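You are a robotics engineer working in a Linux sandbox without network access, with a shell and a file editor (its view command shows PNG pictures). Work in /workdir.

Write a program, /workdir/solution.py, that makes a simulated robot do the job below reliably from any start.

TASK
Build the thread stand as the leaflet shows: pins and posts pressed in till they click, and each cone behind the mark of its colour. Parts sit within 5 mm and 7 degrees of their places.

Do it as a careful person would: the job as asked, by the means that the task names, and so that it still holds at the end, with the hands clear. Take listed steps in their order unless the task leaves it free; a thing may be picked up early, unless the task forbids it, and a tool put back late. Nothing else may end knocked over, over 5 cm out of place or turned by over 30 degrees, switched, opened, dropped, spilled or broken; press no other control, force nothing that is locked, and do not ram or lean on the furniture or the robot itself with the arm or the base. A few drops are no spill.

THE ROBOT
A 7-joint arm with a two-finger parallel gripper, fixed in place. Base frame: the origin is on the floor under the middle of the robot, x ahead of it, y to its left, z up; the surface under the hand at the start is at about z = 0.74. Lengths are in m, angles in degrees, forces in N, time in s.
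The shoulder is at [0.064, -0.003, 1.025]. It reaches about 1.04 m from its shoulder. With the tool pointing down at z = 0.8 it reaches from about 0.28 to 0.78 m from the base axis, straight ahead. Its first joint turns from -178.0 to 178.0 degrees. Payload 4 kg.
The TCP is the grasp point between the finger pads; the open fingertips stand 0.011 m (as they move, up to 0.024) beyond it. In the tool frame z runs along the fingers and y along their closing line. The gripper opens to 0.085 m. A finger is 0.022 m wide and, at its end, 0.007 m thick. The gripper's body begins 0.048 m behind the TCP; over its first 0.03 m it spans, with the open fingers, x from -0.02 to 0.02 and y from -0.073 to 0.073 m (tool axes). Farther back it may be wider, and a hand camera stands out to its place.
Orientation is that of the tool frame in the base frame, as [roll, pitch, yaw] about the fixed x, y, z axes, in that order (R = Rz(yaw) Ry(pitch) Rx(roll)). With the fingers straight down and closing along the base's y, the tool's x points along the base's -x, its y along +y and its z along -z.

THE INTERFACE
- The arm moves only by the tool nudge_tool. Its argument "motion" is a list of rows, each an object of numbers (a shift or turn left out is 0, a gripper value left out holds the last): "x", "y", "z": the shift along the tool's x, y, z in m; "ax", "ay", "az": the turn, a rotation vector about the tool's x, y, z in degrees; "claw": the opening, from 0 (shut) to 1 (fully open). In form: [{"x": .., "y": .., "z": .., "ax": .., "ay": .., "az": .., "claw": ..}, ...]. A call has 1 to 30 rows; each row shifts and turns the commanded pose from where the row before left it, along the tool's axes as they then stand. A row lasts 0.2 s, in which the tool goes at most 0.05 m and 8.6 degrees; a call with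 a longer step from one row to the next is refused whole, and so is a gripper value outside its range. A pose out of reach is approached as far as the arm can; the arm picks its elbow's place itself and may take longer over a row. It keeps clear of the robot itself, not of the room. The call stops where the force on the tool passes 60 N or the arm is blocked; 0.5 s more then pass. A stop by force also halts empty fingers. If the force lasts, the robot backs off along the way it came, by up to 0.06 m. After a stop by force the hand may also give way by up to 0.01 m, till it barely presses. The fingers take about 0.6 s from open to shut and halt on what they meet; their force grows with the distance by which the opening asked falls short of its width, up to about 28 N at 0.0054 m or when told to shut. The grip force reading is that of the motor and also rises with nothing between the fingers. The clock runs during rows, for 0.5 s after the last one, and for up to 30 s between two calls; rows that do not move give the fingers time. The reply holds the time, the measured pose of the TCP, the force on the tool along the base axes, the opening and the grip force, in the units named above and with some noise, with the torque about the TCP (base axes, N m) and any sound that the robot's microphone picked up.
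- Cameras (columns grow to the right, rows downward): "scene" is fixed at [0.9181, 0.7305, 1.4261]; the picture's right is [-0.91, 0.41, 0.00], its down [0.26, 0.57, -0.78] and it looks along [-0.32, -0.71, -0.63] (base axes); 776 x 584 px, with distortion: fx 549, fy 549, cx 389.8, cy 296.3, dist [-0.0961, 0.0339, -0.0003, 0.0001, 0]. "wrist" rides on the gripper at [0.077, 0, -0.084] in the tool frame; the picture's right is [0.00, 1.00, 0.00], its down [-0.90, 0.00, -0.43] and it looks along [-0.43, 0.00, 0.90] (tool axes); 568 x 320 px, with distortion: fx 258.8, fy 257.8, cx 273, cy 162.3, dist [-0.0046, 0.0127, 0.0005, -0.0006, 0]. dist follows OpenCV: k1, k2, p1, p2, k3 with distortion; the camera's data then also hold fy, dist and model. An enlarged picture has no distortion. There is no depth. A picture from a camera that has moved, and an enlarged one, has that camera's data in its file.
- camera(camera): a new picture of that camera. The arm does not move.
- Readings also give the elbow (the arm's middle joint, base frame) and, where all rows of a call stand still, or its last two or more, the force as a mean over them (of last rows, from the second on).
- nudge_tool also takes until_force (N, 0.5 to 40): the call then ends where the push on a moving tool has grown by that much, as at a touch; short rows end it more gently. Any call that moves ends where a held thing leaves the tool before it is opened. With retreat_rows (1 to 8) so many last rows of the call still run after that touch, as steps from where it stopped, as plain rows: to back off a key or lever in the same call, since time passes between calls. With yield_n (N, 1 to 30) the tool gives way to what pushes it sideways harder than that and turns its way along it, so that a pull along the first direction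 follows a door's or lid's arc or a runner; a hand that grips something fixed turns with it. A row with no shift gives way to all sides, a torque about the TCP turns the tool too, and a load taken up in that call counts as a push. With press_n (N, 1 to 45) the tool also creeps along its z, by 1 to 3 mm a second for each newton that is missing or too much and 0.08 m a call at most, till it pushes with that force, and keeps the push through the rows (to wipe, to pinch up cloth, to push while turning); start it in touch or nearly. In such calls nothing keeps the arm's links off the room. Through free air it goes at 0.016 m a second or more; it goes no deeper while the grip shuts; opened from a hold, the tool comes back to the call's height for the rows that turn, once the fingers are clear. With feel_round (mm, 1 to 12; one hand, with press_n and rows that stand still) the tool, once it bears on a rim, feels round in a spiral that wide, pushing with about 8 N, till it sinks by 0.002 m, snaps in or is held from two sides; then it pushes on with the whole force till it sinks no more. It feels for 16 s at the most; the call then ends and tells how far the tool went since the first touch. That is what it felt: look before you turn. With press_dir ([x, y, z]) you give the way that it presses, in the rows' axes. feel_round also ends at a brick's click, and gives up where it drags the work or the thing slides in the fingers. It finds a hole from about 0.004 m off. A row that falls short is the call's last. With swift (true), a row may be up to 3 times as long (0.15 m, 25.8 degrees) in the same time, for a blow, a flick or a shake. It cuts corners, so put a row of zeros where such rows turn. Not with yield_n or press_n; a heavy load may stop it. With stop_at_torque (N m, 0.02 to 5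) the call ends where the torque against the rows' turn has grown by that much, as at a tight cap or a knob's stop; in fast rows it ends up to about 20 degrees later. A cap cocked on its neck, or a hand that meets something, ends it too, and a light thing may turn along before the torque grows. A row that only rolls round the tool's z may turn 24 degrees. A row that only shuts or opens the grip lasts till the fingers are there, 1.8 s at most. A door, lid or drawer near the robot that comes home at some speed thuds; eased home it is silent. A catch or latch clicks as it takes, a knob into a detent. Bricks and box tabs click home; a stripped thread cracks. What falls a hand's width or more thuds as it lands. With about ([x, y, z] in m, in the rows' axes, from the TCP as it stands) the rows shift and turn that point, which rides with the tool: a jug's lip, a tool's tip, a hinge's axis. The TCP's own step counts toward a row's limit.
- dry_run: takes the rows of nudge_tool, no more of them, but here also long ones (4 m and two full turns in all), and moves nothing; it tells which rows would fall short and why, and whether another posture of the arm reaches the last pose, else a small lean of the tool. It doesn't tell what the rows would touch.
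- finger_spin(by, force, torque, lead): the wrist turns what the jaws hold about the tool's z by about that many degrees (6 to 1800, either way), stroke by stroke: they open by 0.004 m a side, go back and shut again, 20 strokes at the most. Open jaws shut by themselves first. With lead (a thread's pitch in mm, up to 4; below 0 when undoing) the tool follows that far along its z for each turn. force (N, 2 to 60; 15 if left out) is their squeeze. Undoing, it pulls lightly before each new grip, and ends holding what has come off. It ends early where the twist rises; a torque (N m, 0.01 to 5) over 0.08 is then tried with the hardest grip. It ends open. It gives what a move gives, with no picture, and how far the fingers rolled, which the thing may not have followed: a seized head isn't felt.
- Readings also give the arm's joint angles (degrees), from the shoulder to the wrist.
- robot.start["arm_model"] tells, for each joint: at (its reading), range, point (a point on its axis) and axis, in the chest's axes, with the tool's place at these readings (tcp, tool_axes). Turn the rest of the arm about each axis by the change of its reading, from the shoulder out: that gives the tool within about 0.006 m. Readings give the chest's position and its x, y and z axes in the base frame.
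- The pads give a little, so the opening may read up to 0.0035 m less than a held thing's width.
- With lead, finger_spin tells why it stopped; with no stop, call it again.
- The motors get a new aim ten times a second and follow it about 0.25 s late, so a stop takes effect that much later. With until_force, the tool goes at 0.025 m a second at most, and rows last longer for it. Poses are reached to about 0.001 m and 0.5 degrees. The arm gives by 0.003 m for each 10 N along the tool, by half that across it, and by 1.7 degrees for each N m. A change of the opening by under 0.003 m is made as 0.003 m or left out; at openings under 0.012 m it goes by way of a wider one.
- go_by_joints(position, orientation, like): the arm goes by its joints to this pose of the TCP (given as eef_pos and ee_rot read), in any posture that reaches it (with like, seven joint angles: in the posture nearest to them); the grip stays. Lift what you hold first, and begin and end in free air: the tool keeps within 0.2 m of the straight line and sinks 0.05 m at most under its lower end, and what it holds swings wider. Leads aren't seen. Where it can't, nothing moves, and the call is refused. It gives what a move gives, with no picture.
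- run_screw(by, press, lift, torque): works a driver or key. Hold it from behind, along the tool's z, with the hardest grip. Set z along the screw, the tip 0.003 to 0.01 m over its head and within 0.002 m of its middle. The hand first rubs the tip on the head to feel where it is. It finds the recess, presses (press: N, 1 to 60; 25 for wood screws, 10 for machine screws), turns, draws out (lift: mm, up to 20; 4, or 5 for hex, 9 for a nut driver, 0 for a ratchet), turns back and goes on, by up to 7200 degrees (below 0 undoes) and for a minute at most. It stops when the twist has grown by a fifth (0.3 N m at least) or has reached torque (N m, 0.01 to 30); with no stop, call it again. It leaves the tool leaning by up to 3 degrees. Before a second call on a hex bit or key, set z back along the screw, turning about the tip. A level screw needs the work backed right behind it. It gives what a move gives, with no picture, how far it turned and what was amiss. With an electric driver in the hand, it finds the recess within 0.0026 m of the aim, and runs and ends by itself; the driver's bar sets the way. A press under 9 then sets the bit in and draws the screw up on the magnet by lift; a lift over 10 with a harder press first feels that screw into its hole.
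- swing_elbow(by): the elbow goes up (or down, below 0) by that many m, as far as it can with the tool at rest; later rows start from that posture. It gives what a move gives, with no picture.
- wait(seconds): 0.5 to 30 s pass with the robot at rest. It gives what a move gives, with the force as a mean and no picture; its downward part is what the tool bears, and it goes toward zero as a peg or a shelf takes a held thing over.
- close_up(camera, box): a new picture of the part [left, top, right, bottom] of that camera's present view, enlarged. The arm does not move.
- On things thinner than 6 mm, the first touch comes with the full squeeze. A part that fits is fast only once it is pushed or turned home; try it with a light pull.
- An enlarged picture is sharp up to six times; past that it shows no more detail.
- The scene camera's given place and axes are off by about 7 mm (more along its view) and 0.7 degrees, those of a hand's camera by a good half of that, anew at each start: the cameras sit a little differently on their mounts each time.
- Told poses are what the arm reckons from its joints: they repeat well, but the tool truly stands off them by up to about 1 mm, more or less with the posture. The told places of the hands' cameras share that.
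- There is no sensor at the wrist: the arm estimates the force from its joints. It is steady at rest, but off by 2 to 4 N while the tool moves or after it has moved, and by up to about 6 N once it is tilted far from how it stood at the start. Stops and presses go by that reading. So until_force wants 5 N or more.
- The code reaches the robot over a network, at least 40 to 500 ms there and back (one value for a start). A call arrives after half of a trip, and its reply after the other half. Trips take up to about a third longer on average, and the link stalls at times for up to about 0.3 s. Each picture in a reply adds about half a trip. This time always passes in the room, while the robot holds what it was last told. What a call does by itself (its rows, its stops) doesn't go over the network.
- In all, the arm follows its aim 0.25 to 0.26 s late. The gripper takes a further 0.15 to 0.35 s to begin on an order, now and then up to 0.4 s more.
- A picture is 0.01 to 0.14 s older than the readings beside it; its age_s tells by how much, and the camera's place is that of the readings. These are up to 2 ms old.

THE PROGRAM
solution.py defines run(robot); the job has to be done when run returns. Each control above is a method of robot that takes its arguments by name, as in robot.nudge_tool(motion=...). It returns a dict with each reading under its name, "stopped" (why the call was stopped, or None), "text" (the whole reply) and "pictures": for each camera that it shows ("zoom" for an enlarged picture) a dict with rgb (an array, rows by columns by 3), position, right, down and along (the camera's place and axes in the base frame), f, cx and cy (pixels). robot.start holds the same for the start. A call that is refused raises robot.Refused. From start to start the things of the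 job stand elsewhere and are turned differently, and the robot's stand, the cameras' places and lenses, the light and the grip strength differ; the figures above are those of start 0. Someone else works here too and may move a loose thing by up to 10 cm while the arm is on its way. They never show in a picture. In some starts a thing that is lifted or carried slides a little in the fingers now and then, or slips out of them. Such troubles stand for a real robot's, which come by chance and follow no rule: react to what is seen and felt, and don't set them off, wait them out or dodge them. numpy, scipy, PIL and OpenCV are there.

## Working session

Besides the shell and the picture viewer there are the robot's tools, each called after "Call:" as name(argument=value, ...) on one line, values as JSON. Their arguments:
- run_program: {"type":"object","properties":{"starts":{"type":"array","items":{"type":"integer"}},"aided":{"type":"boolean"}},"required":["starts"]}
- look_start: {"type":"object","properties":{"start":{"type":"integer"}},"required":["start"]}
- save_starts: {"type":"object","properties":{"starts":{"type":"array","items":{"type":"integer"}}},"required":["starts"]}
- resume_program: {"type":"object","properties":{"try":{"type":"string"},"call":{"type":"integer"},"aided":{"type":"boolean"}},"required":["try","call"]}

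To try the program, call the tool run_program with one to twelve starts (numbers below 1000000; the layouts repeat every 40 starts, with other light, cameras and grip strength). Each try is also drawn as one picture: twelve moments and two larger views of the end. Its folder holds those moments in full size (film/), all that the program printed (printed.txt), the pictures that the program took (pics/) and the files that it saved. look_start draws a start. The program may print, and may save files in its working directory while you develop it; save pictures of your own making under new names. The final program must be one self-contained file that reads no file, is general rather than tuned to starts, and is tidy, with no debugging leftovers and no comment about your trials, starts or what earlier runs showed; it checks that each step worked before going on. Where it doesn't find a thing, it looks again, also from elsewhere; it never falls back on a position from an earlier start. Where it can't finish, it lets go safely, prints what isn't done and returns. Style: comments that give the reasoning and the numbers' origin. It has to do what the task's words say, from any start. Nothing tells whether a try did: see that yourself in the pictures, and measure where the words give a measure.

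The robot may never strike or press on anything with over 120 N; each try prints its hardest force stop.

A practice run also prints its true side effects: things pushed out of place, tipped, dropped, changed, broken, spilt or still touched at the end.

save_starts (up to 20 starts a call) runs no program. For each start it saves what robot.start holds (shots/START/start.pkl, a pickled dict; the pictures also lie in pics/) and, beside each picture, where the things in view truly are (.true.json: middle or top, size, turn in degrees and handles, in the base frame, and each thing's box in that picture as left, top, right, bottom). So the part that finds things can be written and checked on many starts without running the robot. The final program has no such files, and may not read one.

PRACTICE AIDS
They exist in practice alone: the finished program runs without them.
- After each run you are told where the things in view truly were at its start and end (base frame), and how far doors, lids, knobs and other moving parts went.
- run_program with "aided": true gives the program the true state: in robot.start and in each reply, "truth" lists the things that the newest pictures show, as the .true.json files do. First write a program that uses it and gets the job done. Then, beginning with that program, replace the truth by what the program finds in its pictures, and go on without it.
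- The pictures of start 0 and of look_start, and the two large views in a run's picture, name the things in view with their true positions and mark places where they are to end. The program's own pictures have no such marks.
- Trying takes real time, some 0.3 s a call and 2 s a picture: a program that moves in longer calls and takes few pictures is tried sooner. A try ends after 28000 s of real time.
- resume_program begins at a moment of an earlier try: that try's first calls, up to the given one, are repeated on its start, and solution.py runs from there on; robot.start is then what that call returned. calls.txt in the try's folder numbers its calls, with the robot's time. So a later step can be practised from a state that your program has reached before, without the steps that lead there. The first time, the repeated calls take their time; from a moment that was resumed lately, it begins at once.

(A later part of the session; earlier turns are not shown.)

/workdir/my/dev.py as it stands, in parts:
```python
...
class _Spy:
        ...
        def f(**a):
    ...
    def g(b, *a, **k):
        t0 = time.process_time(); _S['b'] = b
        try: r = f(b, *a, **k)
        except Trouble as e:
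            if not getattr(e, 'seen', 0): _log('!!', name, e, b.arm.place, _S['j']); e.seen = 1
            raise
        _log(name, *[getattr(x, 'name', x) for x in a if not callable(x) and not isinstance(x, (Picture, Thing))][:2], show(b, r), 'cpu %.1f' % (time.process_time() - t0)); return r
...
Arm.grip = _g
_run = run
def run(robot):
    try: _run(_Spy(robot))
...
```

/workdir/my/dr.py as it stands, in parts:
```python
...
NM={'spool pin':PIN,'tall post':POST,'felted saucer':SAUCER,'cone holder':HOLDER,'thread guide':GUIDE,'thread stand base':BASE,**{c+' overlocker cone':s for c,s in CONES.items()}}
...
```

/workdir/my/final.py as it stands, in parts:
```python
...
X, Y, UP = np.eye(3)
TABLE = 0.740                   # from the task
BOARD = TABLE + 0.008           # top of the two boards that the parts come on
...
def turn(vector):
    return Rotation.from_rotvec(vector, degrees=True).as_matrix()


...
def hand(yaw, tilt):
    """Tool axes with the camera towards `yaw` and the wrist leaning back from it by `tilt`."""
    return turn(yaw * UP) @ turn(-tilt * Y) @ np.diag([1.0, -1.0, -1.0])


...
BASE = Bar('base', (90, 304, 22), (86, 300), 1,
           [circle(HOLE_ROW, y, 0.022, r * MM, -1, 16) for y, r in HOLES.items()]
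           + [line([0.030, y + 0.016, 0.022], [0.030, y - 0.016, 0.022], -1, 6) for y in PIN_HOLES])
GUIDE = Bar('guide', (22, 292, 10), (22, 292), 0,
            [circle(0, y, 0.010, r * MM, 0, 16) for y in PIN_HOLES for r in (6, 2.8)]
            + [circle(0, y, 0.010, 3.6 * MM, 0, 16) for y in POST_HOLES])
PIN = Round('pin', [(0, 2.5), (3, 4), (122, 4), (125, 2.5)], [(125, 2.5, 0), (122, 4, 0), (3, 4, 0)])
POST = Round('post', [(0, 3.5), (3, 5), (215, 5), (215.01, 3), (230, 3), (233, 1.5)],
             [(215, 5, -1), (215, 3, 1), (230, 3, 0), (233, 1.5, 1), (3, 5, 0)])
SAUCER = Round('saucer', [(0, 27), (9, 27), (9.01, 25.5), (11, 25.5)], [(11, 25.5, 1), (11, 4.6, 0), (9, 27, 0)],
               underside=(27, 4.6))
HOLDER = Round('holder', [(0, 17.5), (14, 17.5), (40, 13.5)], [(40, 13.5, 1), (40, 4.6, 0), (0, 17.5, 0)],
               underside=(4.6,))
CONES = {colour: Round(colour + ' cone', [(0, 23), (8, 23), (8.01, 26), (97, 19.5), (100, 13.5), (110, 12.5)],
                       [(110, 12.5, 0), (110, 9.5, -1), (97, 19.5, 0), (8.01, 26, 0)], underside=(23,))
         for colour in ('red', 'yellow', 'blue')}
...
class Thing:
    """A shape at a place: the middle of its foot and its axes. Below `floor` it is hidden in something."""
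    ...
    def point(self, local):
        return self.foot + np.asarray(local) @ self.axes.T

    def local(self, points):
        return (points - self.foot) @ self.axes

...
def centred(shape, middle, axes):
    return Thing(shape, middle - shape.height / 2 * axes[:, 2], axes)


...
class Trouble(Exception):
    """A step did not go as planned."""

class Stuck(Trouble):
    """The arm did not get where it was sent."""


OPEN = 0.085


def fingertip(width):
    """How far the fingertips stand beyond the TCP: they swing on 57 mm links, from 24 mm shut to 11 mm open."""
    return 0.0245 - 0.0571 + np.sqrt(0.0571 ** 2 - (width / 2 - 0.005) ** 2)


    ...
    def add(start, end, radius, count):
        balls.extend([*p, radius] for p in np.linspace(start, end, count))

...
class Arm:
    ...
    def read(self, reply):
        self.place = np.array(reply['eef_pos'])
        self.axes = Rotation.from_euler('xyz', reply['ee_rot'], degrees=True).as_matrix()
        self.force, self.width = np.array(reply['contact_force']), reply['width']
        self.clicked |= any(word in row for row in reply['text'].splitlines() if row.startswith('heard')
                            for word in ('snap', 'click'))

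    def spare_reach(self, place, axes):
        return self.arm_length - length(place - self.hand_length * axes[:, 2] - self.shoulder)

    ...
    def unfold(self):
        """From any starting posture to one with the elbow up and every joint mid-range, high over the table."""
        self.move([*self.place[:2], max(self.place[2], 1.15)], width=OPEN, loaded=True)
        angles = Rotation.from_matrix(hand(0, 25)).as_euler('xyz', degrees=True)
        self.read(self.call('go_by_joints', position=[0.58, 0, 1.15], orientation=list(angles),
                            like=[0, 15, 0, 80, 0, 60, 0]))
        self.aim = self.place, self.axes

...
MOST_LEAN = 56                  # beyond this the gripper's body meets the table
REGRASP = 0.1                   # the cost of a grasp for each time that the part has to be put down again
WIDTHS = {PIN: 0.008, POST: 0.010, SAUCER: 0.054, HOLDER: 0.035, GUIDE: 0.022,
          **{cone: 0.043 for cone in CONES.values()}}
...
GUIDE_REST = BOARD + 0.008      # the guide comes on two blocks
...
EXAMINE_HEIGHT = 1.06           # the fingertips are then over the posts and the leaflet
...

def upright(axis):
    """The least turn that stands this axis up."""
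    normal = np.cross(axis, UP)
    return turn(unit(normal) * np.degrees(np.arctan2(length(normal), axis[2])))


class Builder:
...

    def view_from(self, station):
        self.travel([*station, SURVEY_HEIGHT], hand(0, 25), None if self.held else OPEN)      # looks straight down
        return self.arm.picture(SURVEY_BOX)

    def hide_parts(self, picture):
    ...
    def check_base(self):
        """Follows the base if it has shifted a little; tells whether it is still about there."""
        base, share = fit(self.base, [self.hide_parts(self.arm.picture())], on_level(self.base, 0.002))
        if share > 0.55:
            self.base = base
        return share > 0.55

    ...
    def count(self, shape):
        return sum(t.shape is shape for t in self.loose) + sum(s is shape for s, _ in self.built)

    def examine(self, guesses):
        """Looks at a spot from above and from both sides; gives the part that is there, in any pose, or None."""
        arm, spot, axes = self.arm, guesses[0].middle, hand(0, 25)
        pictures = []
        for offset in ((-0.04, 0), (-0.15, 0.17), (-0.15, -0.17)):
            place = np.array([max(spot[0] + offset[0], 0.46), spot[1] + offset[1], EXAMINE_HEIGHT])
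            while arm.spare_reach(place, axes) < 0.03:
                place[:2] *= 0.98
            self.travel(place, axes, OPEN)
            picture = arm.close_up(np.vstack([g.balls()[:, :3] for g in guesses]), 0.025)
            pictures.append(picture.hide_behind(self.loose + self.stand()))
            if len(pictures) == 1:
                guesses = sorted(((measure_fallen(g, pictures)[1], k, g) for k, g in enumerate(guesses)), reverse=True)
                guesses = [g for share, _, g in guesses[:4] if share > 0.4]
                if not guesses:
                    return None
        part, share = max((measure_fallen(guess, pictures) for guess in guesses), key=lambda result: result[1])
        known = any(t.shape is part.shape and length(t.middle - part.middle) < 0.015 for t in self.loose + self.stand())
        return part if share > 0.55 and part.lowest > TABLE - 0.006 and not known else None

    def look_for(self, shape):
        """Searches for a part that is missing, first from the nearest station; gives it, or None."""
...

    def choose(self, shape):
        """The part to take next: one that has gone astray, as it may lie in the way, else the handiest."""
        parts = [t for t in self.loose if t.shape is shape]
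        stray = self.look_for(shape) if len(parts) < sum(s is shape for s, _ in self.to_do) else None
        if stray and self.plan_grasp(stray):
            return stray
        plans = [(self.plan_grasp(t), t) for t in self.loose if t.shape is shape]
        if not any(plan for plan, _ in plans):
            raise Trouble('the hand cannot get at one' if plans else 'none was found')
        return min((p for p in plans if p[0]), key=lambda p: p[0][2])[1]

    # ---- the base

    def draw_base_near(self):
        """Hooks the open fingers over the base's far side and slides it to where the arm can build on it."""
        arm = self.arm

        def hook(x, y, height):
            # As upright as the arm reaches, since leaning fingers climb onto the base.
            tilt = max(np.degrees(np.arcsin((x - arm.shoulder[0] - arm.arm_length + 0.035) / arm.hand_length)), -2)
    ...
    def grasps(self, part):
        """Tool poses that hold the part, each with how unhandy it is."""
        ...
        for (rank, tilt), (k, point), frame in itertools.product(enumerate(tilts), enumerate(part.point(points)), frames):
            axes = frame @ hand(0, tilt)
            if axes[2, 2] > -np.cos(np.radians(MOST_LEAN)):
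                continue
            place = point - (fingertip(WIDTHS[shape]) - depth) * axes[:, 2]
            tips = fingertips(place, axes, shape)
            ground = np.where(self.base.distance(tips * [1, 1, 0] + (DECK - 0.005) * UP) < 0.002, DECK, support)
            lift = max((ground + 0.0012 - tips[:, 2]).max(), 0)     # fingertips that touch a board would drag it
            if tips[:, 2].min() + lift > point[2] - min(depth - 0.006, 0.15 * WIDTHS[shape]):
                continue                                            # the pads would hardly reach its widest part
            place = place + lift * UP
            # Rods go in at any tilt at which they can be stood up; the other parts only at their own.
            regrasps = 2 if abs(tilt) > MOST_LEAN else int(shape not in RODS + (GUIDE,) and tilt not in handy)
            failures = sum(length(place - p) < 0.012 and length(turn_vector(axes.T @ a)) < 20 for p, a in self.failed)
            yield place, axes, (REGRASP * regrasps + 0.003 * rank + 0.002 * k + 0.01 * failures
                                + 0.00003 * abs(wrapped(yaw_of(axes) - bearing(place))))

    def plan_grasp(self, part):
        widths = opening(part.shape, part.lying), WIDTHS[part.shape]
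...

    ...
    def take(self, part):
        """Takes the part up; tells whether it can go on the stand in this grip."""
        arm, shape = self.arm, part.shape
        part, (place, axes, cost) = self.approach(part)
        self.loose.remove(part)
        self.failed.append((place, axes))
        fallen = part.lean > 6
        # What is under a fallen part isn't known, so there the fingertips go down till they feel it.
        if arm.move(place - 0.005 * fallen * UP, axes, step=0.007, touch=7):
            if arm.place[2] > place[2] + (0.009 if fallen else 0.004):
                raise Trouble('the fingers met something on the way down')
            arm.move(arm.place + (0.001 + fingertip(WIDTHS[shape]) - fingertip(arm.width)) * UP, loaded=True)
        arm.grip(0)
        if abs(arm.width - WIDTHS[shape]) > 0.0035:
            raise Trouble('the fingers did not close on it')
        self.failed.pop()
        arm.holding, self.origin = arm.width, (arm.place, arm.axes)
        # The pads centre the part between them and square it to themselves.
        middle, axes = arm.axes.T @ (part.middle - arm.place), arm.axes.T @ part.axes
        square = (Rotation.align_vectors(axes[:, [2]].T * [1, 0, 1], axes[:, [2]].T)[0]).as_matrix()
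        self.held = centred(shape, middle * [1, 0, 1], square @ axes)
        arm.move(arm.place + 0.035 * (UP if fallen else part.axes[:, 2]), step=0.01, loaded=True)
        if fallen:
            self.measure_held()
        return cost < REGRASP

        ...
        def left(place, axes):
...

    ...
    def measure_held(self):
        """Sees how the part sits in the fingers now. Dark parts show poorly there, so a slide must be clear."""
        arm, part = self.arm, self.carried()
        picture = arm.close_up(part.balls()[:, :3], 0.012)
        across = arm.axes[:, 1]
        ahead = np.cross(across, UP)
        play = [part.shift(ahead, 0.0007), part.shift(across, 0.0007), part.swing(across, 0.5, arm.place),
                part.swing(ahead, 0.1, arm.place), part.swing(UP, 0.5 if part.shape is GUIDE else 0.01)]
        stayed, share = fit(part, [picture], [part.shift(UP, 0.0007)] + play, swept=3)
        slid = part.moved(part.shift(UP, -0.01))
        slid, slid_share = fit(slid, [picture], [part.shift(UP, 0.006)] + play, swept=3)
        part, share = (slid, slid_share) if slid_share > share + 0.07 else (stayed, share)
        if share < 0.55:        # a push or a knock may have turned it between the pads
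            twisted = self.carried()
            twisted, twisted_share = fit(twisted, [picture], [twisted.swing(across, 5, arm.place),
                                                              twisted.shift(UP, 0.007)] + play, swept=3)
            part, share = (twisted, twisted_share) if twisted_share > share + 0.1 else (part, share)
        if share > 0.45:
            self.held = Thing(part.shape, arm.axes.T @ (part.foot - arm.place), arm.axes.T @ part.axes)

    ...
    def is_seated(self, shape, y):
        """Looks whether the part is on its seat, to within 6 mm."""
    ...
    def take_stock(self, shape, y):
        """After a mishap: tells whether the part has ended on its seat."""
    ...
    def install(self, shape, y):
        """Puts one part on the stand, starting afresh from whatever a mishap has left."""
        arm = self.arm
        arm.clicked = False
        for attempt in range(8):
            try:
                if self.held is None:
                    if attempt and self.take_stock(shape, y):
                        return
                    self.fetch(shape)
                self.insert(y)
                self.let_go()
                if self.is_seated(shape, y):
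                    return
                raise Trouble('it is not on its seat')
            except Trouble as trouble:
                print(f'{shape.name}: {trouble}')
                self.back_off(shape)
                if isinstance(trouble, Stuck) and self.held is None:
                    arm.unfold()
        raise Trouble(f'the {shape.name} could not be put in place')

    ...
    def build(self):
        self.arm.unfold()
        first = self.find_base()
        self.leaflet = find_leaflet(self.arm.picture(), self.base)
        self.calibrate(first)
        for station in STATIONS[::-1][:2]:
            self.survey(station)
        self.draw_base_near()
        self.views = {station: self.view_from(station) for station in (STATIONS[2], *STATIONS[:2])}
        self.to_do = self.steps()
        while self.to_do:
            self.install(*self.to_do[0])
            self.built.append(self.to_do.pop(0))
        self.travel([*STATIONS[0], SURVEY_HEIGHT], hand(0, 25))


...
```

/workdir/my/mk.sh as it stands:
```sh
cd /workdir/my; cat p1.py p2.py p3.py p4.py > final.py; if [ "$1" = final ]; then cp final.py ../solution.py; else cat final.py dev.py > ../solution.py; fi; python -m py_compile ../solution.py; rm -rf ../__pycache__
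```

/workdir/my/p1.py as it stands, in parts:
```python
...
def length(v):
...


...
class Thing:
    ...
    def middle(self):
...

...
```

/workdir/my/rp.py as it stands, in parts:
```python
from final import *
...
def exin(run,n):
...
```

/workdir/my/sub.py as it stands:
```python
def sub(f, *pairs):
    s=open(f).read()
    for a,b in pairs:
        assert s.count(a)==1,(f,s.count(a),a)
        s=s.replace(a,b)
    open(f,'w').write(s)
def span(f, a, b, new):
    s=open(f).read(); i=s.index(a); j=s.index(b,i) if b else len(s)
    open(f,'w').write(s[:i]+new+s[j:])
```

```bash
cd /workdir/my; cp p?.py bak2/ 2>/dev/null || (mkdir bak2; cp p?.py bak2/); cat > ed1.py <<'EOF'
from sub import *
sub('p3.py',
("""        self.force, self.width = np.array(reply['contact_force']), reply['width']
""","""        self.force, self.width, self.joints = np.array(reply['contact_force']), reply['width'], reply['joint angles']
"""),
('''class Stuck(Trouble):
    """The arm did not get where it was sent."""
''','''class Stuck(Trouble):
    """The arm did not get where it was sent."""


class Missing(Trouble):
    """No part of the kind is to be had."""
'''))
sub('p4.py',
("""        if share > 0.55:
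            rod, share = max(""","""        if share > 0.45:
            rod, share = max("""),
("""    def view_from(self, station):
""","""    def view_from(self, station):
        if abs(self.arm.joints[2]) > 70 and not self.held:      # the elbow has wandered off to one side
            self.arm.unfold()
"""),
("""        arm, spot, axes = self.arm, guesses[0].middle, hand(0, 25)
        pictures = []
        for offset in ((-0.04, 0), (-0.15, 0.17), (-0.15, -0.17)):
            place = np.array([max(spot[0] + offset[0], 0.46), spot[1] + offset[1], EXAMINE_HEIGHT])
            while arm.spare_reach(place, axes) < 0.03:
                place[:2] *= 0.98
""","""        arm, spot = self.arm, guesses[0].middle
        pictures = []
        for offset in ((-0.04, 0), (-0.15, 0.17), (-0.15, -0.17)):
            # Nearer to the robot the wrist would pass over the shoulder, so the hand leans less instead.
            place = np.array([max(spot[0] + offset[0], 0.56), spot[1] + offset[1], EXAMINE_HEIGHT])
            axes = hand(0, np.clip(25 + np.degrees((spot[0] - place[0] - 0.04) / 0.4), 5, 25))
            while arm.spare_reach(place, axes) < 0.03:
                place[:2] *= 0.98
"""),
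("""def upright(axis):""",'''def bite(part, point, place, axes):
    """How much of the line through `point` along the part's axis lies between the pads; edges are rounded by 2 mm."""
    heights = np.arange(0, part.shape.height - 0.002, 0.0005) - part.local(point)[2]
    x, _, z = ((point + np.outer(heights, part.axes[:, 2]) - place) @ axes).T
    return 0.0005 * np.sum((np.abs(x) < 0.011) & (z < fingertip(WIDTHS[part.shape]) - 0.0005))


def upright(axis):'''),
("""            if tips[:, 2].min() + lift > point[2] - min(depth - 0.006, 0.15 * WIDTHS[shape]):
                continue                                            # the pads would hardly reach its widest part
            place = place + lift * UP
""","""            place = place + lift * UP
            if bite(part, place, axes) < LEAST_BITE + 0.001:
                continue
"""),
("""(REGRASP * regrasps + 0.003 * rank + 0.002 * k + 0.01 * failures
""","""(REGRASP * regrasps + 0.003 * rank + 0.002 * k + 0.01 * failures + lift
"""),
("""            if arm.place[2] > place[2] + (0.009 if fallen else 0.004):
""","""            if arm.place[2] > place[2] + (0.009 if fallen else 0.004) or bite(part, arm.place, axes) < LEAST_BITE:
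"""),
("""REGRASP = 0.1 ""","""LEAST_BITE = 0.003              # of a part's flank between the pads; with less it squirts out
REGRASP = 0.1 """),
)
span('p4.py','def bite(','def upright(','''def bite(part, place, axes):
    """How much of the part's flank, along its axis and short of its rounded top, lies between the pads."""
    flank = part.point(np.outer(np.arange(0, part.shape.height - 0.002, 0.0005), UP))
    if part.shape is GUIDE:
        flank += part.local(place)[1] * part.axes[:, 1]
    x, _, z = ((flank - place) @ axes).T
    return 0.0005 * np.sum((np.abs(x) < 0.011) & (z < fingertip(WIDTHS[part.shape])))


''')
span('p4.py','    def choose(','    # ---- the base','''    def choose(self, shape):
        """The part to take next: one that has gone astray, as it may lie in the way, else the handiest."""
        for again in (False, True):
            if again:
                self.loose = [t for t in self.loose if t.shape is not shape]
            short = self.count(shape) < sum(s is shape for s, _ in self.built + self.to_do)
            stray = self.look_for(shape) if short else None
            if stray and self.plan_grasp(stray):
                return stray
            plans = [(self.plan_grasp(t), t) for t in self.loose if t.shape is shape]
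            if any(plan for plan, _ in plans):
                return min((p for p in plans if p[0]), key=lambda p: p[0][2])[1]
        raise Missing('the hand cannot get at one' if plans else 'none was found')

''')
sub('p4.py',
('''        """Puts one part on the stand, starting afresh from whatever a mishap has left."""''',
 '''        """Puts one part on the stand, starting afresh from whatever a mishap has left; tells whether it is on."""'''),
("""                    if attempt and self.take_stock(shape, y):
                        return
""","""                    if attempt and self.take_stock(shape, y):
                        return True
"""),
("""                if self.is_seated(shape, y):
                    return
                raise Trouble('it is not on its seat')
            except Trouble as trouble:
                print(f'{shape.name}: {trouble}')
""","""                if self.is_seated(shape, y):
                    return True
                raise Trouble('it is not on its seat')
            except Trouble as trouble:
                print(f'{shape.name}: {trouble}')
                if isinstance(trouble, Missing):
                    return False
"""),
("""            self.install(*self.to_do[0])
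            self.built.append(self.to_do.pop(0))
""","""            # The cones may go on in any order, so one that is hemmed in waits till the others are out of the way.
            cones = [step for step in self.to_do if step[0] in CONES.values()]
            done = next((step for step in (cones if self.to_do[0] in cones else self.to_do[:1])
                         if self.install(*step)), None)
            if done is None:
                raise Trouble(f'the {self.to_do[0][0].name} is not to be had')
            self.to_do.remove(done)
            self.built.append(done)
"""))
sub('dev.py',("_run = run\n","_print = print\ndef print(*a, **k):\n    if k or a[0][:3] in ('The', 'Sto', 'Tra'): _print(*a, **k)\n_run = run\n"))
EOF
python ed1.py; sh mk.sh; python smoke.py; cat > t1.py <<'EOF'
from final import *
class A: pass
b=Builder.__new__(Builder); b.failed=[]; b.base=Thing(BASE,[.687,0,TABLE])
for s,z in ((PIN,BOARD),(POST,BOARD),(SAUCER,BOARD),(SAUCER,TABLE),(HOLDER,BOARD),(CONES['red'],BOARD),(GUIDE,GUIDE_REST),(GUIDE,TABLE)):
    p=Thing(s,[.66,.25,z]); g=sorted(b.grasps(p),key=lambda g:g[2]); 
    print(s.name,len(g),sorted({(round(np.degrees(np.arccos(-a[2,2]))),round(bite(p,pl,a)*1e3,1)) for pl,a,c in g}))
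for s in (PIN,POST,HOLDER,CONES['red']):
    p=centred(s,np.array([.66,.25,.8]),turn(90*X)); p.foot[2]+=TABLE-p.lowest; g=list(b.grasps(p))
    print(s.name,len(g),sorted({(round(np.degrees(np.arccos(-a[2,2]))),round(bite(p,pl,a)*1e3,1)) for pl,a,c in g}))
EOF
python t1.py
```

```text
Stopped, because the base was not found. Not in place: everything./workdir/my/t1.py:6: RuntimeWarning: invalid value encountered in arccos
  print(s.name,len(g),sorted({(round(np.degrees(np.arccos(-a[2,2]))),round(bite(p,pl,a)*1e3,1)) for pl,a,c in g}))
Traceback (most recent call last):
  File "/workdir/my/t1.py", line 6, in <module>
    print(s.name,len(g),sorted({(round(np.degrees(np.arccos(-a[2,2]))),round(bite(p,pl,a)*1e3,1)) for pl,a,c in g}))
                                 ~~~~~^^^^^^^^^^^^^^^^^^^^^^^^^^^^^^^^
ValueError: cannot convert float NaN to integer
```

```bash
cd /workdir/my; sed -i 's/np.arccos(-a\[2,2\])/np.arccos(min(-a[2,2],1))/g' t1.py; python t1.py
```

```text
pin 240 [(0, np.float64(46.5)), (0, np.float64(47.0)), (15, np.float64(47.5)), (28, np.float64(46.0)), (37, np.float64(36.5)), (40, np.float64(34.5)), (45, np.float64(31.5)), (53, np.float64(27.5)), (55, np.float64(26.5))]
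post 240 [(0, np.float64(52.5)), (0, np.float64(53.0)), (8, np.float64(53.0)), (15, np.float64(53.5)), (20, np.float64(54.5)), (32, np.float64(41.5)), (37, np.float64(36.5)), (45, np.float64(31.5)), (53, np.float64(27.5)), (55, np.float64(26.5))]
saucer 216 [(0, np.float64(7.5)), (15, np.float64(5.5)), (30, np.float64(5.0)), (37, np.float64(5.5)), (40, np.float64(6.0)), (45, np.float64(7.0)), (53, np.float64(6.5)), (55, np.float64(6.0))]
saucer 216 [(0, np.float64(7.5)), (15, np.float64(5.5)), (30, np.float64(5.0)), (37, np.float64(5.5)), (40, np.float64(6.0)), (45, np.float64(7.0)), (53, np.float64(6.5)), (55, np.float64(6.0))]
holder 216 [(0, np.float64(30.0)), (15, np.float64(30.0)), (30, np.float64(32.0)), (37, np.float64(33.5)), (42, np.float64(32.0)), (45, np.float64(31.5)), (53, np.float64(27.5)), (55, np.float64(26.5))]
red cone 240 [(0, np.float64(37.0)), (12, np.float64(37.0)), (15, np.float64(37.0)), (25, np.float64(38.0)), (37, np.float64(36.0)), (38, np.float64(35.5)), (45, np.float64(31.5)), (53, np.float64(27.5)), (55, np.float64(26.5))]
guide 40 [(0, np.float64(8.0)), (15, np.float64(8.0)), (25, np.float64(8.0)), (35, np.float64(7.5))]
guide 30 [(0, np.float64(6.5)), (15, np.float64(5.5)), (25, np.float64(6.0))]
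pin 52 [(0, np.float64(21.5)), (0, np.float64(22.0)), (20, np.float64(9.0)), (35, np.float64(6.0)), (37, np.float64(5.5)), (45, np.float64(5.5)), (53, np.float64(6.0))]
post 52 [(0, np.float64(21.5)), (0, np.float64(22.0)), (20, np.float64(9.0)), (35, np.float64(6.0)), (37, np.float64(5.5)), (45, np.float64(5.5)), (53, np.float64(6.0))]
holder 13 [(0, np.float64(22.0)), (20, np.float64(23.5)), (35, np.float64(27.0)), (37, np.float64(27.5)), (45, np.float64(31.0)), (53, np.float64(35.5))]
red cone 13 [(0, np.float64(21.5)), (20, np.float64(23.5)), (35, np.float64(26.5)), (37, np.float64(27.5)), (45, np.float64(31.5)), (53, np.float64(36.0))]
```

```bash
cd /workdir/my; python - <<'EOF'
from sub import *
sub('p4.py',("< LEAST_BITE + 0.001:","< LEAST_BITE:"))
EOF
sh mk.sh; cat > d7.py <<'EOF'
from rp import *
from dr import NM
import sys,re
# list the logged examinations that have the true thing near, and some false ones
L=[]
for d in sorted(glob.glob('/workdir/runs/021*')):
    seen=set()
    for n in sorted(int(f.split('/e')[-1][:-4]) for f in glob.glob(d+'/f/e*.pkl')):
        G,P,tr=exin(os.path.basename(d),n); key=(G[0].shape.name,*np.round(G[0].middle[:2]/.02))
        if key in seen or len(P)<3: continue
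        seen.add(key)
        T=[k for k in tr if NM.get(k['name']) is G[0].shape]
        k=min(T,key=lambda k:length(G[0].middle[:2]-k['centre'][:2])) if T else None
        true=k is not None and length(G[0].middle[:2]-k['centre'][:2])<(0.06 if G[0].shape is POST else .03)
        L.append((os.path.basename(d),n,G[0].shape.name,bool(true),(k['centre'],k['tilt']) if true else None))
pickle.dump(L,open('exl.pkl','wb'))
from collections import Counter
print(Counter((l[2],l[3]) for l in L)); print([(l[0][-3:],l[1],l[2],l[4]) for l in L if l[3]])
EOF
python d7.py
```

```text
Counter({('post', False): 13, ('holder', False): 11, ('saucer', True): 5, ('holder', True): 4, ('post', True): 4, ('red cone', True): 3, ('guide', True): 2, ('pin', True): 1, ('pin', False): 1})
[('136', 72, 'saucer', ([0.66, -0.227, 0.753], 0)), ('136', 88, 'saucer', ([0.603, -0.168, 0.75], 11)), ('136', 97, 'saucer', ([0.596, -0.107, 0.745], 0)), ('136', 121, 'holder', ([0.663, 0.244, 0.768], 0)), ('136', 138, 'holder', ([0.747, 0.227, 0.768], 0)), ('136', 151, 'red cone', ([0.651, 0.279, 0.771], 94)), ('136', 162, 'red cone', ([0.558, 0.041, 0.763], 94)), ('136', 211, 'post', ([0.64, 0.131, 0.751], 87)), ('136', 725, 'guide', ([0.659, -0.334, 0.753], 0)), ('137', 68, 'saucer', ([0.658, -0.208, 0.753], 0)), ('137', 80, 'saucer', ([0.57, -0.223, 0.753], 0)), ('137', 101, 'holder', ([0.607, 0.087, 0.755], 98)), ('137', 198, 'holder', ([0.607, 0.087, 0.755], 98)), ('137', 268, 'red cone', ([0.651, 0.314, 0.771], 94)), ('137', 290, 'post', ([0.6, -0.123, 0.75], 93)), ('137', 523, 'post', ([0.6, -0.123, 0.75], 93)), ('137', 629, 'post', ([0.6, -0.123, 0.75], 93)), ('137', 839, 'guide', ([0.66, -0.333, 0.753], 180)), ('138', 50, 'pin', ([0.68, 0.009, 0.766], 90))]
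```

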